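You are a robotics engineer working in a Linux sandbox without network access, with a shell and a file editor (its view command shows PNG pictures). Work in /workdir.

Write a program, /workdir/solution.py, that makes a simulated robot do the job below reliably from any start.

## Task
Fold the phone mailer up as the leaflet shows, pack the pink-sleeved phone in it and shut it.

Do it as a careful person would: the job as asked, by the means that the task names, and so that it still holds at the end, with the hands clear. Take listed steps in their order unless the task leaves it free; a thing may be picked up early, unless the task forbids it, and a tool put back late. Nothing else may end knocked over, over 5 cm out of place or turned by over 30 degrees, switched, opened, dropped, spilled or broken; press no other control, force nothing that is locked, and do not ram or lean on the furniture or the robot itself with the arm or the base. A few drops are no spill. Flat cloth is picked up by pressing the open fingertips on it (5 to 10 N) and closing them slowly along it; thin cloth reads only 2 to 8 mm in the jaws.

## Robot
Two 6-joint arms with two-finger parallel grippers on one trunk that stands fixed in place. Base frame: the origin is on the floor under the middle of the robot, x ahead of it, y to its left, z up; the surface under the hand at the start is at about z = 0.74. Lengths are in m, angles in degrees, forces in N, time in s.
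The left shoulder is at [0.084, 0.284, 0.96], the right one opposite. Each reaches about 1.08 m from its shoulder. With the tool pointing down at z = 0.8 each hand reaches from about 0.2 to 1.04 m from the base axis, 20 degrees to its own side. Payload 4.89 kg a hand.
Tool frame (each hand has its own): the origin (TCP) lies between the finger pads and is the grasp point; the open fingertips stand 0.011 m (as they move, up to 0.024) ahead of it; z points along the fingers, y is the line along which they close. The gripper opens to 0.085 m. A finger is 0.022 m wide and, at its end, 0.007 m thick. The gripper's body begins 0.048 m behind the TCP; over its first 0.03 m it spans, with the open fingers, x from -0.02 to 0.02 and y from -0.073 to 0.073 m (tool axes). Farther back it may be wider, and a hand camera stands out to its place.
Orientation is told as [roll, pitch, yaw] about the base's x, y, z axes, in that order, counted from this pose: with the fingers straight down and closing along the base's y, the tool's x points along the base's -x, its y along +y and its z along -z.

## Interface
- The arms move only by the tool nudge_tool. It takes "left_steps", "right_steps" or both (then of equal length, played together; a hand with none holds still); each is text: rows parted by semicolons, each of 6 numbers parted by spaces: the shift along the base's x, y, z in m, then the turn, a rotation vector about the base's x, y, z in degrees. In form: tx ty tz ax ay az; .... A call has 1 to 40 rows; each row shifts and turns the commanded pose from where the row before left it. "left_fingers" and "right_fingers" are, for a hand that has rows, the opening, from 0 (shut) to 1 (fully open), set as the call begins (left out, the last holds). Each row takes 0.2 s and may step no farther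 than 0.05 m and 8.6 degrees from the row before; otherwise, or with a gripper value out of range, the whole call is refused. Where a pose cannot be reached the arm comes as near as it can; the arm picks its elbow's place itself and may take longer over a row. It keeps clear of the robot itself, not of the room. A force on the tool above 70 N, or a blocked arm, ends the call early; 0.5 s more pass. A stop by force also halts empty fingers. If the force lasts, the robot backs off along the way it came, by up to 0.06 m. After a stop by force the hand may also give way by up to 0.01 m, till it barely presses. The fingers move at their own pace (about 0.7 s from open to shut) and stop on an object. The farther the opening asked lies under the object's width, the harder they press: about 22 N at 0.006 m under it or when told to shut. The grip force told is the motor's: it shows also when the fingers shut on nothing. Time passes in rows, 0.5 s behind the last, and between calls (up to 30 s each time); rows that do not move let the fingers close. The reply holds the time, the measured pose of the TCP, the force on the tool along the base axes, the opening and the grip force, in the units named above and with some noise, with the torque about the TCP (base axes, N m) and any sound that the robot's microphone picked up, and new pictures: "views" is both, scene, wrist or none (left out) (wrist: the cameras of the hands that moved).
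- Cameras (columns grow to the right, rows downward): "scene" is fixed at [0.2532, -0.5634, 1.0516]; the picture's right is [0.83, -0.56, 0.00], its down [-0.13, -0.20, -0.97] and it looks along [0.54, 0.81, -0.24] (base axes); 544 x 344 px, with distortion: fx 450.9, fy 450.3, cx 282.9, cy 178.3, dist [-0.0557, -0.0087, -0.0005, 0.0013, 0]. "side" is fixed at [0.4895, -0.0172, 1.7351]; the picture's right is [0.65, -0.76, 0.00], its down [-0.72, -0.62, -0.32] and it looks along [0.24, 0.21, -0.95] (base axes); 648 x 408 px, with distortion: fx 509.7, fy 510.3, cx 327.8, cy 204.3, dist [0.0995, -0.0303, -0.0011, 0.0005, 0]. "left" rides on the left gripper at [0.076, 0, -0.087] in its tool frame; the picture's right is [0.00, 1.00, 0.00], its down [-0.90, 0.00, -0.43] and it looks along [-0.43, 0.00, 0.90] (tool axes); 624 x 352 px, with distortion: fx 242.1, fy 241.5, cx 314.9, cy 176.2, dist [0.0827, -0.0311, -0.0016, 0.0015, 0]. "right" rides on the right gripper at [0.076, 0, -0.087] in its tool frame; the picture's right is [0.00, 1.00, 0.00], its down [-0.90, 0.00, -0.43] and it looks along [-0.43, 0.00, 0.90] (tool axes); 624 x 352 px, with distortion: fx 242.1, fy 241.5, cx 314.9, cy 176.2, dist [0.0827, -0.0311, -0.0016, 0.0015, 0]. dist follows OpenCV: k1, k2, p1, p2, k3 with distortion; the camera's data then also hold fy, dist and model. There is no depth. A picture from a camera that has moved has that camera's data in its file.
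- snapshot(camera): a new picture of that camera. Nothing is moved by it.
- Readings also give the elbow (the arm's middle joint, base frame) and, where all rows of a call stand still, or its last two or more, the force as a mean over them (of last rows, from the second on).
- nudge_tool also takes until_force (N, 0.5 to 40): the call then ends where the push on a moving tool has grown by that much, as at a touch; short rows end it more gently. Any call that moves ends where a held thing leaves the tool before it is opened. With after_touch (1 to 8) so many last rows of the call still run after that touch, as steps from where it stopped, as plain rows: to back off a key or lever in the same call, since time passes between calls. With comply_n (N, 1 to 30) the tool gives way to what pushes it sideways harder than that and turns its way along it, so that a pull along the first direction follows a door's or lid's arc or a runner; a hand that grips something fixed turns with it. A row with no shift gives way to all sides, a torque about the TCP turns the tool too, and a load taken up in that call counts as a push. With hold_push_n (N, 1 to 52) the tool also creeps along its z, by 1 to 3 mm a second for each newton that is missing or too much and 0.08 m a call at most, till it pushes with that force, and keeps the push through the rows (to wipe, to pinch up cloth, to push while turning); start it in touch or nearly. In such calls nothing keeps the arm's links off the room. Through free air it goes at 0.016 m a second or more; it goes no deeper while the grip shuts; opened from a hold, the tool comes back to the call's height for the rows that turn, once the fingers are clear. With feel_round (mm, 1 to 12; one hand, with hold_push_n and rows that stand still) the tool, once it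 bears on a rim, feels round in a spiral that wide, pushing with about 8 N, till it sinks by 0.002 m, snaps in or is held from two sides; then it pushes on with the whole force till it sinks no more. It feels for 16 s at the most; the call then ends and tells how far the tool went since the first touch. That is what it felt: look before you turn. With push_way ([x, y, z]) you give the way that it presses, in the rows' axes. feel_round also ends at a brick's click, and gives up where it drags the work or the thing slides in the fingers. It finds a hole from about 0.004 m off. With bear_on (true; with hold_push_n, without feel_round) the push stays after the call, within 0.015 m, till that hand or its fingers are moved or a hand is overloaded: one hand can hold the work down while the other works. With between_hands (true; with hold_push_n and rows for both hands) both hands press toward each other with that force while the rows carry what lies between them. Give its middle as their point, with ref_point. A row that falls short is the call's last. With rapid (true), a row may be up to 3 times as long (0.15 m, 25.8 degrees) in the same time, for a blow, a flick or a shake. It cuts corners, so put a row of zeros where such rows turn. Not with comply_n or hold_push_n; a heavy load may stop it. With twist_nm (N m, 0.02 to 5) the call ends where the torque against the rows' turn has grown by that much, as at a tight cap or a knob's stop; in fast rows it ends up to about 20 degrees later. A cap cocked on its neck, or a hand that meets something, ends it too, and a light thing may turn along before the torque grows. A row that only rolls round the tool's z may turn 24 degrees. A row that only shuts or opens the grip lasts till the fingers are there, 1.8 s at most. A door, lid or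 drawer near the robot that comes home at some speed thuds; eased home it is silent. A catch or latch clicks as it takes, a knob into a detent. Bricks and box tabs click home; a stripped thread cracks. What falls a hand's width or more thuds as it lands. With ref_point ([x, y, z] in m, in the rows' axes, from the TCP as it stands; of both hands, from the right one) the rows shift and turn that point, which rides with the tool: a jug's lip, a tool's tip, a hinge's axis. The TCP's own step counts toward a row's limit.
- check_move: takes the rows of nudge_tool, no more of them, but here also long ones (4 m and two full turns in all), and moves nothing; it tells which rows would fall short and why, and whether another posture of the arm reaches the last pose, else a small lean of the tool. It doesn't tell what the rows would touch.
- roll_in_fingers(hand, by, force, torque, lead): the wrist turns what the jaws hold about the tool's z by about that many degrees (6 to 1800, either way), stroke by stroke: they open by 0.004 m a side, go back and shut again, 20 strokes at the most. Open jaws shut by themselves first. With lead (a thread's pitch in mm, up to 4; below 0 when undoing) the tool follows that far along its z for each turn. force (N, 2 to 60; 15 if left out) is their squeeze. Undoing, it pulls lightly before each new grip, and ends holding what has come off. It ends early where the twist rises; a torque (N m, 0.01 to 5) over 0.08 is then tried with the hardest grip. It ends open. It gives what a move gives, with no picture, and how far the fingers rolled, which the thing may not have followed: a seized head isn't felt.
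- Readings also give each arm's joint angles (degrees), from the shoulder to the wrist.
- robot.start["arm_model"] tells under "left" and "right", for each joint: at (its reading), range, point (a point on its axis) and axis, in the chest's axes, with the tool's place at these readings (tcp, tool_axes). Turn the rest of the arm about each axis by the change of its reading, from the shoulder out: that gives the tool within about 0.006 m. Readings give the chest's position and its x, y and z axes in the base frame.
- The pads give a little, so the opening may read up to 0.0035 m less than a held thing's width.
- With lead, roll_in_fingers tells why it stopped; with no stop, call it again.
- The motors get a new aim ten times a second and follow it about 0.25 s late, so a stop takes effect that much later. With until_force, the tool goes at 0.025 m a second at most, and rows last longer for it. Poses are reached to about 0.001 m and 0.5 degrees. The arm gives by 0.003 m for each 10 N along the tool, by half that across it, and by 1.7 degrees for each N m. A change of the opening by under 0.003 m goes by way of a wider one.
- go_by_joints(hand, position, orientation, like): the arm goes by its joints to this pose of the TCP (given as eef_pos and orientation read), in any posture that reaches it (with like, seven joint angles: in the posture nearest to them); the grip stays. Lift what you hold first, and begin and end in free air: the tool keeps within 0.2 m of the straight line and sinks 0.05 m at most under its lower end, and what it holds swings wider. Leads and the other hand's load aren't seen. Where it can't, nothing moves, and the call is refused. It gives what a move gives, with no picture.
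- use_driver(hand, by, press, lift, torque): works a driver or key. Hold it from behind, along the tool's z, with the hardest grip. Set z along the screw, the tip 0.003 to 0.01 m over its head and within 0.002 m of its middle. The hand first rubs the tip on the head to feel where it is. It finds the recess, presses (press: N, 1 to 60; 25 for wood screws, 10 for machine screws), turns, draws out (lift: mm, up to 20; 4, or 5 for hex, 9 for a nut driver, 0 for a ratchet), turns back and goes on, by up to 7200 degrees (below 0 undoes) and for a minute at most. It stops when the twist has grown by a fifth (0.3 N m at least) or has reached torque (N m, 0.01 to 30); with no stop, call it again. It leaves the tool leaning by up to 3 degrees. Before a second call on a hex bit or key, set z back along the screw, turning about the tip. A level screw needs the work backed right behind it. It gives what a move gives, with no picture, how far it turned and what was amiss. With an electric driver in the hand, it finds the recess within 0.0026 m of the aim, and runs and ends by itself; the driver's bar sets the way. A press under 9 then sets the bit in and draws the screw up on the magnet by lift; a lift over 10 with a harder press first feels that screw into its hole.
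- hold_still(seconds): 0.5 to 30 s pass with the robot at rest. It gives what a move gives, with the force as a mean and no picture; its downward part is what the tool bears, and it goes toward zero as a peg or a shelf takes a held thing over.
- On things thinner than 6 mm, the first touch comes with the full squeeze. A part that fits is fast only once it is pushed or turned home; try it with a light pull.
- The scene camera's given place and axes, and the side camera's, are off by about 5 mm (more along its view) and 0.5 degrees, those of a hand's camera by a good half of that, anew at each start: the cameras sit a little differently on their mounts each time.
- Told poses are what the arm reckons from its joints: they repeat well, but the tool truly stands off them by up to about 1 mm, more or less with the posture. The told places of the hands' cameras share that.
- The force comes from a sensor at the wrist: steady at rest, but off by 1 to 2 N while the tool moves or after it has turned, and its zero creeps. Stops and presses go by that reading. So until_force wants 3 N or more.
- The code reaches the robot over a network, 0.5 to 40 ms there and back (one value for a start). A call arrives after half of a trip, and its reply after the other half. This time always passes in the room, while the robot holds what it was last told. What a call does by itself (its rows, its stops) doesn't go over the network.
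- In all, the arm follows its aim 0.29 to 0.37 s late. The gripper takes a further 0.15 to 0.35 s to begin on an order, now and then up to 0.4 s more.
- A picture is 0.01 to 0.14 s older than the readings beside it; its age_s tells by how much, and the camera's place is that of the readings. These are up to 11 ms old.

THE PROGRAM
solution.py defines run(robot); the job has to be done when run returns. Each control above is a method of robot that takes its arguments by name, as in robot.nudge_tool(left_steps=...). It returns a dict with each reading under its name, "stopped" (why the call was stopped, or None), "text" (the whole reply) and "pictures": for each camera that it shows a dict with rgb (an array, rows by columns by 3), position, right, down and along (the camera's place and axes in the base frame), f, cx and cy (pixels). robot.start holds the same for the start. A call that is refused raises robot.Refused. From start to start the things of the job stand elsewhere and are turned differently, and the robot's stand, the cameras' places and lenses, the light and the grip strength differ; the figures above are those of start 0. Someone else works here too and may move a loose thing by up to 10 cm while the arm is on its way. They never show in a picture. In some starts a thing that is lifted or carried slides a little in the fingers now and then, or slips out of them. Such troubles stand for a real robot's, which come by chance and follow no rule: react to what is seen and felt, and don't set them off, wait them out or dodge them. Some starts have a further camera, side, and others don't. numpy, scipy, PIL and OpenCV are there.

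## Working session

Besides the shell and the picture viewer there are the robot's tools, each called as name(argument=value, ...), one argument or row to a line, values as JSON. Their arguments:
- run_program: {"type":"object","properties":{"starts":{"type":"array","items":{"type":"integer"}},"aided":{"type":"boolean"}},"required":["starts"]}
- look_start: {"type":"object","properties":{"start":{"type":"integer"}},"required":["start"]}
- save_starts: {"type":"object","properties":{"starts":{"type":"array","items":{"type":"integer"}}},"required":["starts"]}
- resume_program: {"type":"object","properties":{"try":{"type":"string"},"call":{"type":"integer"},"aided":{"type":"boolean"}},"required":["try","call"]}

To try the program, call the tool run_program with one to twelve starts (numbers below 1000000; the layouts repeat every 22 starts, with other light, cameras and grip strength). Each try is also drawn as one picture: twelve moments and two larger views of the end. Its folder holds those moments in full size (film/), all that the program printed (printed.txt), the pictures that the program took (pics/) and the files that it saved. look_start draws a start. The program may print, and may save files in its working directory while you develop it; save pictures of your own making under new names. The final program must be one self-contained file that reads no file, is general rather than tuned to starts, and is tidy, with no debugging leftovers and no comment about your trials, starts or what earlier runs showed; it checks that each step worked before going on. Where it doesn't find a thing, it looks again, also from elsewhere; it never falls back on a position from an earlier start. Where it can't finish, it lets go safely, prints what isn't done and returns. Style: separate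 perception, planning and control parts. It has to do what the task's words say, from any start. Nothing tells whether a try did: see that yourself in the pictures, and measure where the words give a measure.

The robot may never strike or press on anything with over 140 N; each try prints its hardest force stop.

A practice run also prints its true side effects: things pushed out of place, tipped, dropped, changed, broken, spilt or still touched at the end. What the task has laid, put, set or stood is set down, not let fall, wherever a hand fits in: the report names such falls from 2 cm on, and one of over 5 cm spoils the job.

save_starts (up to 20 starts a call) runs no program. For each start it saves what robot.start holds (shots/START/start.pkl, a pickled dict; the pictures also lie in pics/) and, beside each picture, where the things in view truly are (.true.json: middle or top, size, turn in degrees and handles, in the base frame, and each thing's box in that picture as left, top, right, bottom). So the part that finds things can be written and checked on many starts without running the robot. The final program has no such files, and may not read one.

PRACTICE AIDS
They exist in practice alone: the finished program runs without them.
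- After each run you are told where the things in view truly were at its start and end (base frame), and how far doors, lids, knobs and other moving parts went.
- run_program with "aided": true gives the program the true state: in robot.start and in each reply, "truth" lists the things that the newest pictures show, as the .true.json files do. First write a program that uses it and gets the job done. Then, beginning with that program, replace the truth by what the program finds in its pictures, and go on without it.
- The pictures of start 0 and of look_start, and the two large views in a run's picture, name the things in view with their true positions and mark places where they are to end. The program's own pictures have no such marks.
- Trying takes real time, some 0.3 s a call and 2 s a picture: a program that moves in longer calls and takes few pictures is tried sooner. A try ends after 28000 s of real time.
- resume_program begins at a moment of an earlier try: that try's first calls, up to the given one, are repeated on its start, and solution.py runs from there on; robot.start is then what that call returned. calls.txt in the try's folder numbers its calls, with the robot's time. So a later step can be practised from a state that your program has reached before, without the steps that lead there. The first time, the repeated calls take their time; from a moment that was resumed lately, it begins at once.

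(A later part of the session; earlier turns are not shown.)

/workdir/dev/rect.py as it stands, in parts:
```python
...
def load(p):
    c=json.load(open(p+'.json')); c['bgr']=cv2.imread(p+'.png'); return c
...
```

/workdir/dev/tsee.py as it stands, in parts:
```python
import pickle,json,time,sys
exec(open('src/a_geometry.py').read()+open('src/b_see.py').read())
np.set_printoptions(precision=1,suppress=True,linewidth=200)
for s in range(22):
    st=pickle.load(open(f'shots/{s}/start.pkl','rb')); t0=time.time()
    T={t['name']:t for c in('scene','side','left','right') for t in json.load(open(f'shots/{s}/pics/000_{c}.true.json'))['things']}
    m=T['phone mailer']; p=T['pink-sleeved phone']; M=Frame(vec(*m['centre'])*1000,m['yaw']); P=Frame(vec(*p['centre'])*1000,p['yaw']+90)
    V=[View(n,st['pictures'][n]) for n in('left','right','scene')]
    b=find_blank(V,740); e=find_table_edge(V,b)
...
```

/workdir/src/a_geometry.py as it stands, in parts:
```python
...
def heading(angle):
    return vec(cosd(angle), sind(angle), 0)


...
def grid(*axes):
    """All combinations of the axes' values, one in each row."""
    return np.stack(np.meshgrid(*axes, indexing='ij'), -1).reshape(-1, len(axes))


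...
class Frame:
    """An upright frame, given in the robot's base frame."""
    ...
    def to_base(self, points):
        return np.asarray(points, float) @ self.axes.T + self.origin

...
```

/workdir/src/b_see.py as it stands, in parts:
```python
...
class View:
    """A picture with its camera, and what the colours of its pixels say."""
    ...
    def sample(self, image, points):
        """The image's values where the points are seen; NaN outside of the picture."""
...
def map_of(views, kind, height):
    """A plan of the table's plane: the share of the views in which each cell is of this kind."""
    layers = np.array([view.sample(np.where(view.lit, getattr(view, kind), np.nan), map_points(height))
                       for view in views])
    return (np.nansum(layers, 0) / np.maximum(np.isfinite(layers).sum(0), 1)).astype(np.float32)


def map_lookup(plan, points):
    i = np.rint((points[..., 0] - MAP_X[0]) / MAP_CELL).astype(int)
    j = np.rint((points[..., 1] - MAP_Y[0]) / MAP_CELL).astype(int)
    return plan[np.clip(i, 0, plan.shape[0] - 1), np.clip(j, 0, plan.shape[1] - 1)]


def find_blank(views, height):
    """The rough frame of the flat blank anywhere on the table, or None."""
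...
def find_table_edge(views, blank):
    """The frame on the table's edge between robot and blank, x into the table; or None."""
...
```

```bash
cd /workdir; cat runs/034_start9/printed.txt | cut -c1-170; cat runs/035_start9/printed.txt | cut -c1-170
```

```text
off [ 26.9 -43.1   0. ] 2.0
[press] t=4 R -0.5 -0.4 3.2 F 1.0 -2.5 8.4 o 85.7
[dragged] t=6 R 25.8 -42.2 2.8 F -1.3 2.7 6.5 o 85.7
off [ 13.  -13.3   0. ] 0.0
[press] t=11 R -0.1 -0.1 3.1 F 1.0 -2.4 8.6 o 85.7
[dragged] t=12 R 11.8 -12.6 3.0 F -1.6 2.2 7.7 o 86.5
off [ 7.  -3.7  0. ] 0.0
[press] t=17 R 0.3 -0.5 2.9 F 1.5 -2.8 9.3 o 85.7
[dragged] t=18 R 5.4 -3.2 2.9 F -2.4 1.6 6.4 o 86.0
[hold] t=28 L 0.4 -29.6 6.8 F -4.0 -10.3 30.4
[lid sq 4.7] t=33 R 116.8 223.5 2.2 F 2.4 11.8 -0.5
[lid up] t=34 R 116.4 203.7 64.4 F 3.3 10.4 4.5
  <> box 3.0 -1.0 1.0 -90.0 0 BW=3 L=32 RLW=2
  <> BW=-0 L=8
[lid2] t=38 R 110.7 223.2 6.1 F -0.2 7.9 0.9
[lid85] t=41 R 109.7 92.7 135.4 F 0.7 2.3 0.9
  <> BW=54 L=42 RLW=6
[down] t=44 R 49.3 61.8 43.8 F 1.3 2.8 2.5
  <> BW=101 L=20 RLW=1
[crease 170 152] t=48 R 51.2 28.6 23.8 F 1.7 18.4 16.5
  <> box 4.0 -2.0 1.0 -90.0 0 BW=149 LBE=-37 L=-44 RBE=-37
  <back done> box 4.0 -2.0 1.0 -91.0 0 BW=88 LBE=-31 L=-26 RBE=-28
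[hold] t=85 L 5.0 13.3 4.4 F 0.6 8.3 25.9
[front sq 4.5] t=90 R 34.8 -125.1 0.6 F 0.7 -14.6 3.0
[front up] t=92 R 35.1 -109.2 38.9 F 3.3 -14.3 6.8
  <> FW=46
  <> FW=18
[crease 161 151] t=100 R 34.9 -30.3 22.6 F 1.0 -18.2 10.7
  <> FW=152 LFE=-44 RFE=-44
  <front done> FW=94 LFE=-37 RFE=-37
[ear] t=136 R 67.3 -40.0 14.1 F 0.1 0.6 -0.6
  <> FW=86 RFE=164
  <ear done> RFE=98
[ear] t=156 R 67.6 37.8 13.5 F 0.8 -0.9 1.0
  <> BW=80 RBE=167
  <ear done> box 4.0 -3.0 1.0 -91.0 0 RBE=100
[hold] t=181 R 19.8 -1.5 2.9 F 6.2 -0.2 29.8
[ear] t=188 L -66.7 -40.1 13.5 F 0.5 -1.1 -2.6
  <> box 4.0 -2.0 1.0 -91.0 0 FW=85 LFE=163
  <ear done> LFE=97
[ear] t=209 L -66.8 38.5 13.1 F -0.0 -0.9 1.1
  <> box 3.0 -2.0 1.0 -91.0 0 BW=77 LBE=160
  <ear done> LBE=96
[top] t=228 L -95.7 25.5 50.0 F -2.5 -0.7 7.6
  <> BW=86
  <>
[top] t=232 L -95.7 -26.1 49.2 F -0.8 -0.6 4.9
  <> FW=92
  <>
[side sq 5.8] t=238 L -222.1 0.1 0.3 F -14.2 0.9 4.5
[side up] t=239 L -199.7 -0.2 44.2 F -10.0 -2.5 11.0
  <> LIW=47 LWT=9
  <> LIW=19 LWT=-0
[touch] t=243 L -220.1 -0.6 0.8 F -2.7 1.1 3.3
[side 40] t=245 L -163.6 -0.3 76.9 F -3.4 1.6 2.7
  <> LIW=41 LOW=35 LWT=11
[side up] t=247 L -83.8 -1.1 95.4 F -2.9 0.4 3.3
  <> LIW=32 LOW=91 LWT=7
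  <free> LIW=21 LOW=43 LWT=1
[E] t=253 L -113.6 -1.0 59.8 F -3.7 0.6 4.3
  <> LOW=87
[E62] t=254 L -108.9 -1.0 59.0 F -10.4 -0.2 3.9
  <> LBE=105 LFE=111 LOW=91 LWT=9
[E56] t=255 L -104.6 -0.8 59.7 F -14.8 -1.9 11.5
  <> LBE=108 LFE=124 LWT=48
[E47] t=257 L -103.8 -0.7 58.9 F -20.6 -7.7 30.6
  <> LBE=105 LFE=116 LWT=57
  <released> box 4.0 -2.0 1.0 -91.0 0 LBE=96 LFE=97 LOW=52 LWT=37
[in150] t=272 L -130.9 -1.1 59.7 F 0.5 -1.4 -1.0 o 55.7
  <> LOW=60 LWT=40
[in125] t=274 L -106.1 -1.3 55.6 F 0.3 -1.2 -1.2 o 55.7
  <> LIW=24 LOW=75 LWT=46
[in105] t=275 L -86.0 -1.0 48.4 F -0.3 -1.1 -0.9 o 55.7
  <> LOW=89 LWT=47
   !! ['stopped in row 3 (left hand): the held thing left the tool; the commanded pose is now the measured one']
[pinch] t=288 L -99.6 0.1 6.7 F 0.3 2.1 1.0 o 9.5
  <locked> box 1.0 -1.0 1.0 -91.0 0 LBE=90 LFE=90 LIW=101 LWT=78
   !! ['heard: click, click']
[seat] t=297 L -96.3 -0.0 55.7 F -1.3 -4.3 20.3
  <> LIW=92 LWT=88
  <seated> box -0.0 -1.0 1.0 -91.0 0
[hold] t=321 L -19.5 0.3 2.8 F -6.0 -0.6 28.2
[side sq 3.6] t=328 R 226.0 0.6 0.4 F 15.6 -2.7 6.9
[side up] t=329 R 201.6 0.8 43.7 F 8.0 -2.9 10.3
  <> box 1.0 -1.0 1.0 -91.0 0 RIW=52 RWT=8
  <> RIW=42 ROW=6
[touch] t=333 R 222.3 0.3 -0.1 F 7.1 -2.3 4.6
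[side 40] t=334 R 163.4 0.5 75.2 F 1.8 -1.4 2.2
  <> RIW=43 ROW=37 RWT=10
[side up] t=337 R 83.8 0.9 93.6 F 1.5 -0.3 2.3
  <> RIW=37 ROW=91 RWT=8
  <free> RIW=23 ROW=43 RWT=1
[E] t=342 R 113.8 1.0 58.4 F 2.9 -0.5 3.1
  <> box 1.0 0.0 1.0 -91.0 0 ROW=91
[E62] t=344 R 110.6 1.1 58.9 F 14.4 -3.3 4.1
  <> FW=91 RBE=108 RFE=122 RWT=23
[E56] t=345 R 100.8 2.4 58.8 F 5.2 -0.5 10.4
  <> RBE=106 RFE=117 RIW=27 RWT=64
[E47] t=346 R 99.6 2.2 56.1 F 7.7 -4.3 24.7
  <> RIW=14 RWT=84
  <released> RBE=100 RIW=21 ROW=52 RWT=49
[in150] t=362 R 130.7 0.8 57.7 F 0.9 0.4 0.5 o 54.9
  <> RFE=98 RIW=22 ROW=58
[in125] t=364 R 105.9 1.2 53.6 F 0.6 0.2 0.8 o 54.9
  <> RIW=24 ROW=72 RWT=55
[in105] t=365 R 86.9 1.4 47.2 F 2.4 -0.7 1.7 o 55.2
  <> ROW=88 RWT=53
   !! ['stopped in row 4 (right hand): the held thing left the tool; the commanded pose is now the measured one']
   !! ['stopped in row 3 (right hand): the held thing left the tool; the commanded pose is now the measured one']
[pinch] t=379 R 101.1 -0.5 7.7 F 3.0 0.1 4.8 o 10.9
  <locked> box 1.0 0.0 1.0 -90.0 0 RBE=90 RFE=90 RIW=101 ROW=90 RWT=78
   !! ['heard: click, click']
[seat] t=389 R 96.7 -0.3 55.7 F 0.3 -3.9 20.7
  <> RIW=91 RWT=88
  <seated>
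[wing] t=409 R 83.1 91.5 120.8 F 9.3 2.4 8.3 o 73.6
  <> BW=90 L=5 RLW=14
[pinch] t=415 R 70.0 74.1 127.8 F 8.8 -1.2 15.6 o 11.2
  <> L=3 RLW=11
   !! ['stopped in row 2 (left hand): the force on the tool passed its limit at 70 N (the readings are from after the stop); the commanded pose is now the measured one']
stopped early
  <> box -0.0 -0.0 1.0 -90.0 0 BW=86 FW=91 LBE=90 LFE=90 LIW=91 LOW=89 LWT=88 RBE=90 RFE=90 RIW=91 RLW=1 ROW=90 RWT=88
[wing grip] t=407 R 108.3 92.8 118.9 F -0.2 1.3 1.4 o 3.1
  <> L=-21 RLW=-0
[twist] t=410 R 86.4 79.5 125.4 F 2.8 -0.2 -1.8 o 2.8
  <> L=-22 RLW=114
  <twisted> RLW=57
[in] t=420 R 86.1 82.7 124.2 F 2.7 -1.0 1.3 o 33.9
  <> RLW=116
[in] t=421 R 67.1 83.0 124.0 F 2.6 -0.7 1.5 o 26.3
  <> RLW=143
[pinch] t=424 R 66.6 91.1 120.9 F 0.3 1.0 2.8 o 7.6
  <> RLW=172
  <wing done> box 1.0 -0.0 1.0 -90.0 0 RLW=103
[hold] t=448 R 20.9 0.5 3.0 F 8.3 -0.7 30.4
[wing grip] t=456 L -108.0 90.3 115.4 F -1.3 0.1 1.0 o 2.8
  <> box -0.0 -1.0 1.0 -90.0 0 RLW=98
[twist] t=459 L -86.3 76.3 121.5 F -3.6 0.5 -1.0 o 3.1
  <> BW=88 LLW=115 L=-24
  <twisted> LLW=59
[in] t=469 L -86.5 79.5 120.3 F -3.2 -0.7 1.6 o 33.9
  <> LLW=117
[in] t=471 L -67.7 79.7 120.8 F -4.0 0.3 1.6 o 26.3
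  <> LLW=143
[pinch] t=473 L -66.5 87.1 116.8 F -2.4 0.7 2.1 o 7.6
  <> LLW=172
  <wing done> LLW=103
[flap grip] t=491 L -46.2 117.7 157.5 F -2.8 -2.0 2.1 o 3.1
  <> box -1.0 -1.0 1.0 -90.0 0 BW=86 L=-25 TF=28
[twist] t=494 L -46.3 147.8 131.2 F -2.5 8.9 14.5 o 3.1
  <> L=-44 TF=95
  <flap done> L=-22 TF=46
[grip] t=513 L -344.2 36.2 5.2 F -2.3 -0.0 3.2 o 56.0
[lift] t=515 L -344.1 35.8 97.7 F -2.4 1.3 2.7 o 56.0
[set] t=523 L -1.8 -5.2 9.3 F -1.9 -0.6 4.4 o 56.0
  <packed> box -0.0 -0.0 1.0 -90.0 0 L=-24
```

```bash
cd /workdir; cat > tmp/span.py <<'E'
import pickle,json,time,sys
exec(open('src/a_geometry.py').read()+open('src/b_see.py').read())
tiles=[]
for s in (0,4,5,6,7,8,11,21,13,15,16,2):
    st=pickle.load(open(f'shots/{s}/start.pkl','rb'))
    V=[View(n,st['pictures'][n]) for n in('left','right','scene')]
    b=find_blank(V,740); e=find_table_edge(V,b)
    bare,card,pink=(map_of(V,k,740) for k in('bare','card','pink')); lit=map_of(V,'lit',740)
    e=Frame((*(heading(e.yaw)*(e.origin@heading(e.yaw)))[:2],740),e.yaw)
    G=e.to_base(grid(np.arange(550,-100,-5.),np.arange(1000,-1000,-5.),[0])).reshape(130,400,3)
    im=np.dstack([map_lookup(bare,G),map_lookup(np.maximum(card,pink),G),map_lookup(np.clip(lit-bare-card-pink,0,1),G)])*255
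    im=np.ascontiguousarray(im.astype(np.uint8)); im[110,:]=255; im[105:115,::20]=255; im[100:120,200]=255
    cv2.putText(im,str(s),(2,14),0,.5,(255,255,255),1); tiles.append(im)
cv2.imwrite('tmp/span.png',np.vstack([np.hstack(tiles[i:i+3]) for i in range(0,12,3)]))
E
python3 tmp/span.py
```

```text
(no output)
```

View /workdir/tmp/span.png

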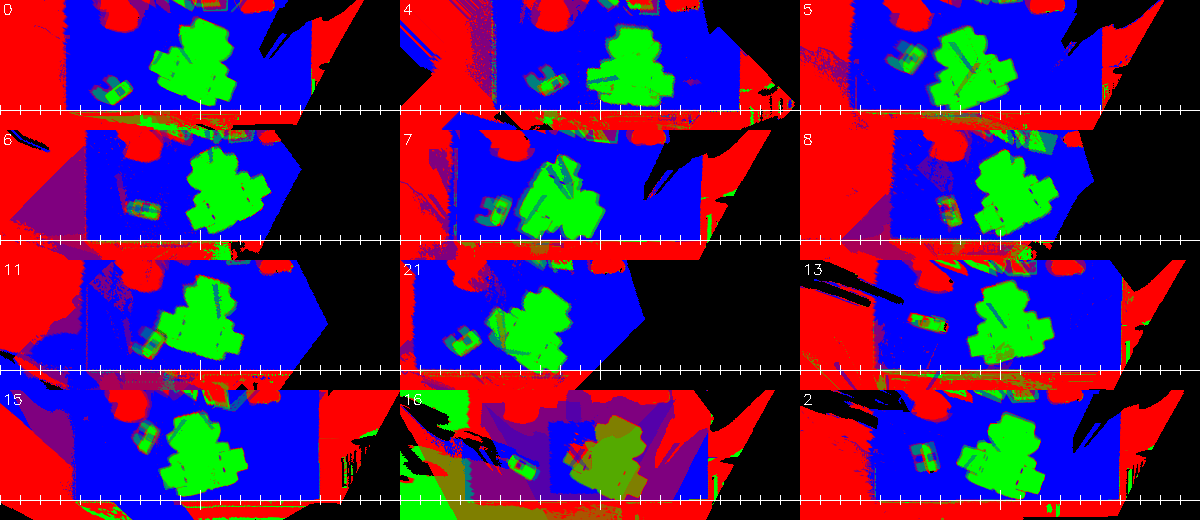

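```bash
cd /workdir; cat > tmp/grey.py <<'E'
import pickle,json,time,sys
exec(open('src/a_geometry.py').read()+open('src/b_see.py').read())
np.set_printoptions(precision=2,suppress=True,linewidth=200)
for s in range(22):
    st=pickle.load(open(f'shots/{s}/start.pkl','rb'))
    V=[View(n,st['pictures'][n]) for n in('left','right','scene','side') if n in st['pictures']]
    b=find_blank(V[:3],740); line='%2d'%s
    P=b.to_base(np.r_[grid(np.arange(-130,131,10.),np.arange(-90,200,10.),[3]),grid(np.arange(-195,196,10.),np.arange(-40,41,10.),[3])])
    for v in V:
        rgb=np.log(cv2.GaussianBlur(v.picture['rgb'].astype(np.float32),(0,0),.8)+1); r,g,bl=np.moveaxis(rgb,2,0)
        h=np.array([v.sample(np.where(v.lit,x,np.nan),P) for x in(r-bl,2*g-r-bl)])
        n=np.isfinite(h[0]).mean()
        line+=f' |{v.name[:2]} {v.grey} {np.nanmedian(h,1)-v.grey if n>0 else ""} {n:.1f}'
    print(line)
E
python3 tmp/grey.py
```

```text
 0 |le [-0.01  0.08] [0.38 0.04] 0.9 |ri [-0.01  0.02] [0.44 0.08] 0.9 |sc [0.16 0.01] [0.42 0.07] 1.0 |si [-0.14  0.08] [0.36 0.08] 1.0
 1 |le [0.07 0.08] [0.37 0.03] 0.9 |ri [0.07 0.03] [0.39 0.06] 0.9 |sc [0.   0.05] [0.38 0.06] 1.0 |si [0.02 0.05] [0.4  0.06] 1.0
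 2 |le [0.05 0.03] [0.4  0.05] 0.6 |ri [0.02 0.01] [0.42 0.07] 0.9 |sc [0.03 0.01] [0.39 0.07] 1.0 |si [ 0.01 -0.01] [0.42 0.07] 1.0
 3 |le [0.08 0.02] [0.38 0.04] 0.7 |ri [0.06 0.02] [0.4  0.06] 0.8 |sc [-0.02  0.03] [0.39 0.06] 1.0 |si [-0.05 -0.02] [0.51 0.12] 1.0
 4 |le [0.18 0.03] [0.33 0.02] 0.4 |ri [0.1  0.01] [0.4  0.06] 0.7 |sc [0.11 0.01] [0.39 0.06] 1.0 |si [ 0.02 -0.1 ] [0.49 0.14] 1.0
 5 |le [0.17 0.11] [0.37 0.04] 0.7 |ri [0.07 0.1 ] [0.43 0.07] 0.9 |sc [0.11 0.08] [0.4  0.07] 1.0 |si [0.08 0.05] [0.4  0.07] 1.0
 6 |le [0.01 0.07] [0.32 0.01] 0.0 |ri [0.03 0.01] [0.37 0.06] 1.0 |sc [0.02 0.01] [0.37 0.05] 1.0 |si [-0.14 -0.06] [0.51 0.13] 0.8
 7 |le [0.07 0.08] [0.37 0.03] 0.6 |ri [0.1  0.01] [0.43 0.07] 0.9 |sc [0.05 0.03] [0.4  0.07] 1.0 |si [-0.14 -0.05] [0.62 0.12] 1.0
 8 |le [0.12 0.08] [0.31 0.02] 0.3 |ri [0.02 0.03] [0.39 0.05] 1.0 |sc [-0.01  0.11] [0.39 0.05] 1.0 |si [-0.05 -0.04] [0.5  0.11] 1.0
 9 |le [-0.07  0.03] [0.38 0.04] 0.7 |ri [ 0.01 -0.02] [0.43 0.06] 0.9 |sc [-0.03  0.01] [0.39 0.05] 1.0 |si [-0.14 -0.09] [0.54 0.14] 1.0
10 |le [0.01 0.08] [0.38 0.03] 1.0 |ri [0.07 0.03] [0.44 0.08] 0.8 |sc [-0.04  0.07] [0.4  0.06] 1.0 |si [0.01 0.05] [0.41 0.06] 1.0
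11 |le [0.11 0.05] [0.37 0.03] 0.3 |ri [0.08 0.05] [0.39 0.05] 0.9 |sc [ 0.06 -0.02] [0.39 0.05] 1.0 |si [-0.01  0.01] [0.39 0.05] 1.0
12 |le [0.12 0.07] [0.39 0.05] 0.9 |ri [0.03 0.02] [0.41 0.07] 0.9 |sc [0.01 0.05] [0.4  0.08] 1.0 |si [-0.1  -0.02] [0.61 0.12] 1.0
13 |le [ 0.03 -0.04] [0.48 0.12] 0.3 |ri [ 0.19 -0.02] [0.42 0.06] 0.9 |sc [0.11 0.03] [0.41 0.06] 1.0 |si [0.22 0.01] [0.41 0.06] 1.0
14 |le [-0.02  0.07] [0.36 0.02] 0.7 |ri [ 0.03 -0.01] [0.41 0.06] 0.9 |sc [0.01 0.01] [0.38 0.06] 1.0 |si [0.02 0.02] [0.4  0.06] 1.0
15 |le [0.03 0.02] [0.41 0.05] 0.9 |ri [0.02 0.01] [0.44 0.08] 1.0 |sc [ 0.07 -0.01] [0.44 0.07] 1.0 |si [-0.01  0.02] [0.42 0.07] 1.0
16 |le [0.06 0.01] [0.37 0.05] 0.8 |ri [ 0.07 -0.01] [0.39 0.07] 0.9 |sc [-0.14  0.14] [ 0.61 -0.08] 1.0 |si [0.09 0.01] [0.39 0.06] 1.0
17 |le [0.22 0.11] [0.39 0.05] 0.7 |ri [0.1  0.08] [0.44 0.08] 0.9 |sc [0.17 0.03] [0.42 0.08] 1.0 |si [0.16 0.11] [0.38 0.05] 1.0
18 |le [0.1  0.08] [0.38 0.04] 1.0 |ri [0.06 0.05] [0.42 0.06] 0.8 |sc [0.09 0.03] [0.39 0.06] 1.0 |si [0.09 0.01] [0.42 0.07] 1.0
19 |le [0.12 0.08] [0.39 0.04] 0.9 |ri [0.01 0.02] [0.43 0.08] 0.9 |sc [0.05 0.03] [0.41 0.07] 1.0 |si [0.13 0.01] [0.41 0.07] 1.0
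20 |le [0.11 0.08] [0.37 0.04] 0.9 |ri [0.07 0.07] [0.44 0.07] 0.9 |sc [0.11 0.05] [0.41 0.07] 1.0 |si [0.02 0.1 ] [0.41 0.07] 1.0
21 |le [0.07 0.1 ] [0.38 0.04] 1.0 |ri [-0.02  0.07] [0.41 0.07] 0.9 |sc [0.08 0.03] [0.4  0.07] 1.0 |si [0.13 0.03] [0.4  0.07] 1.0
```

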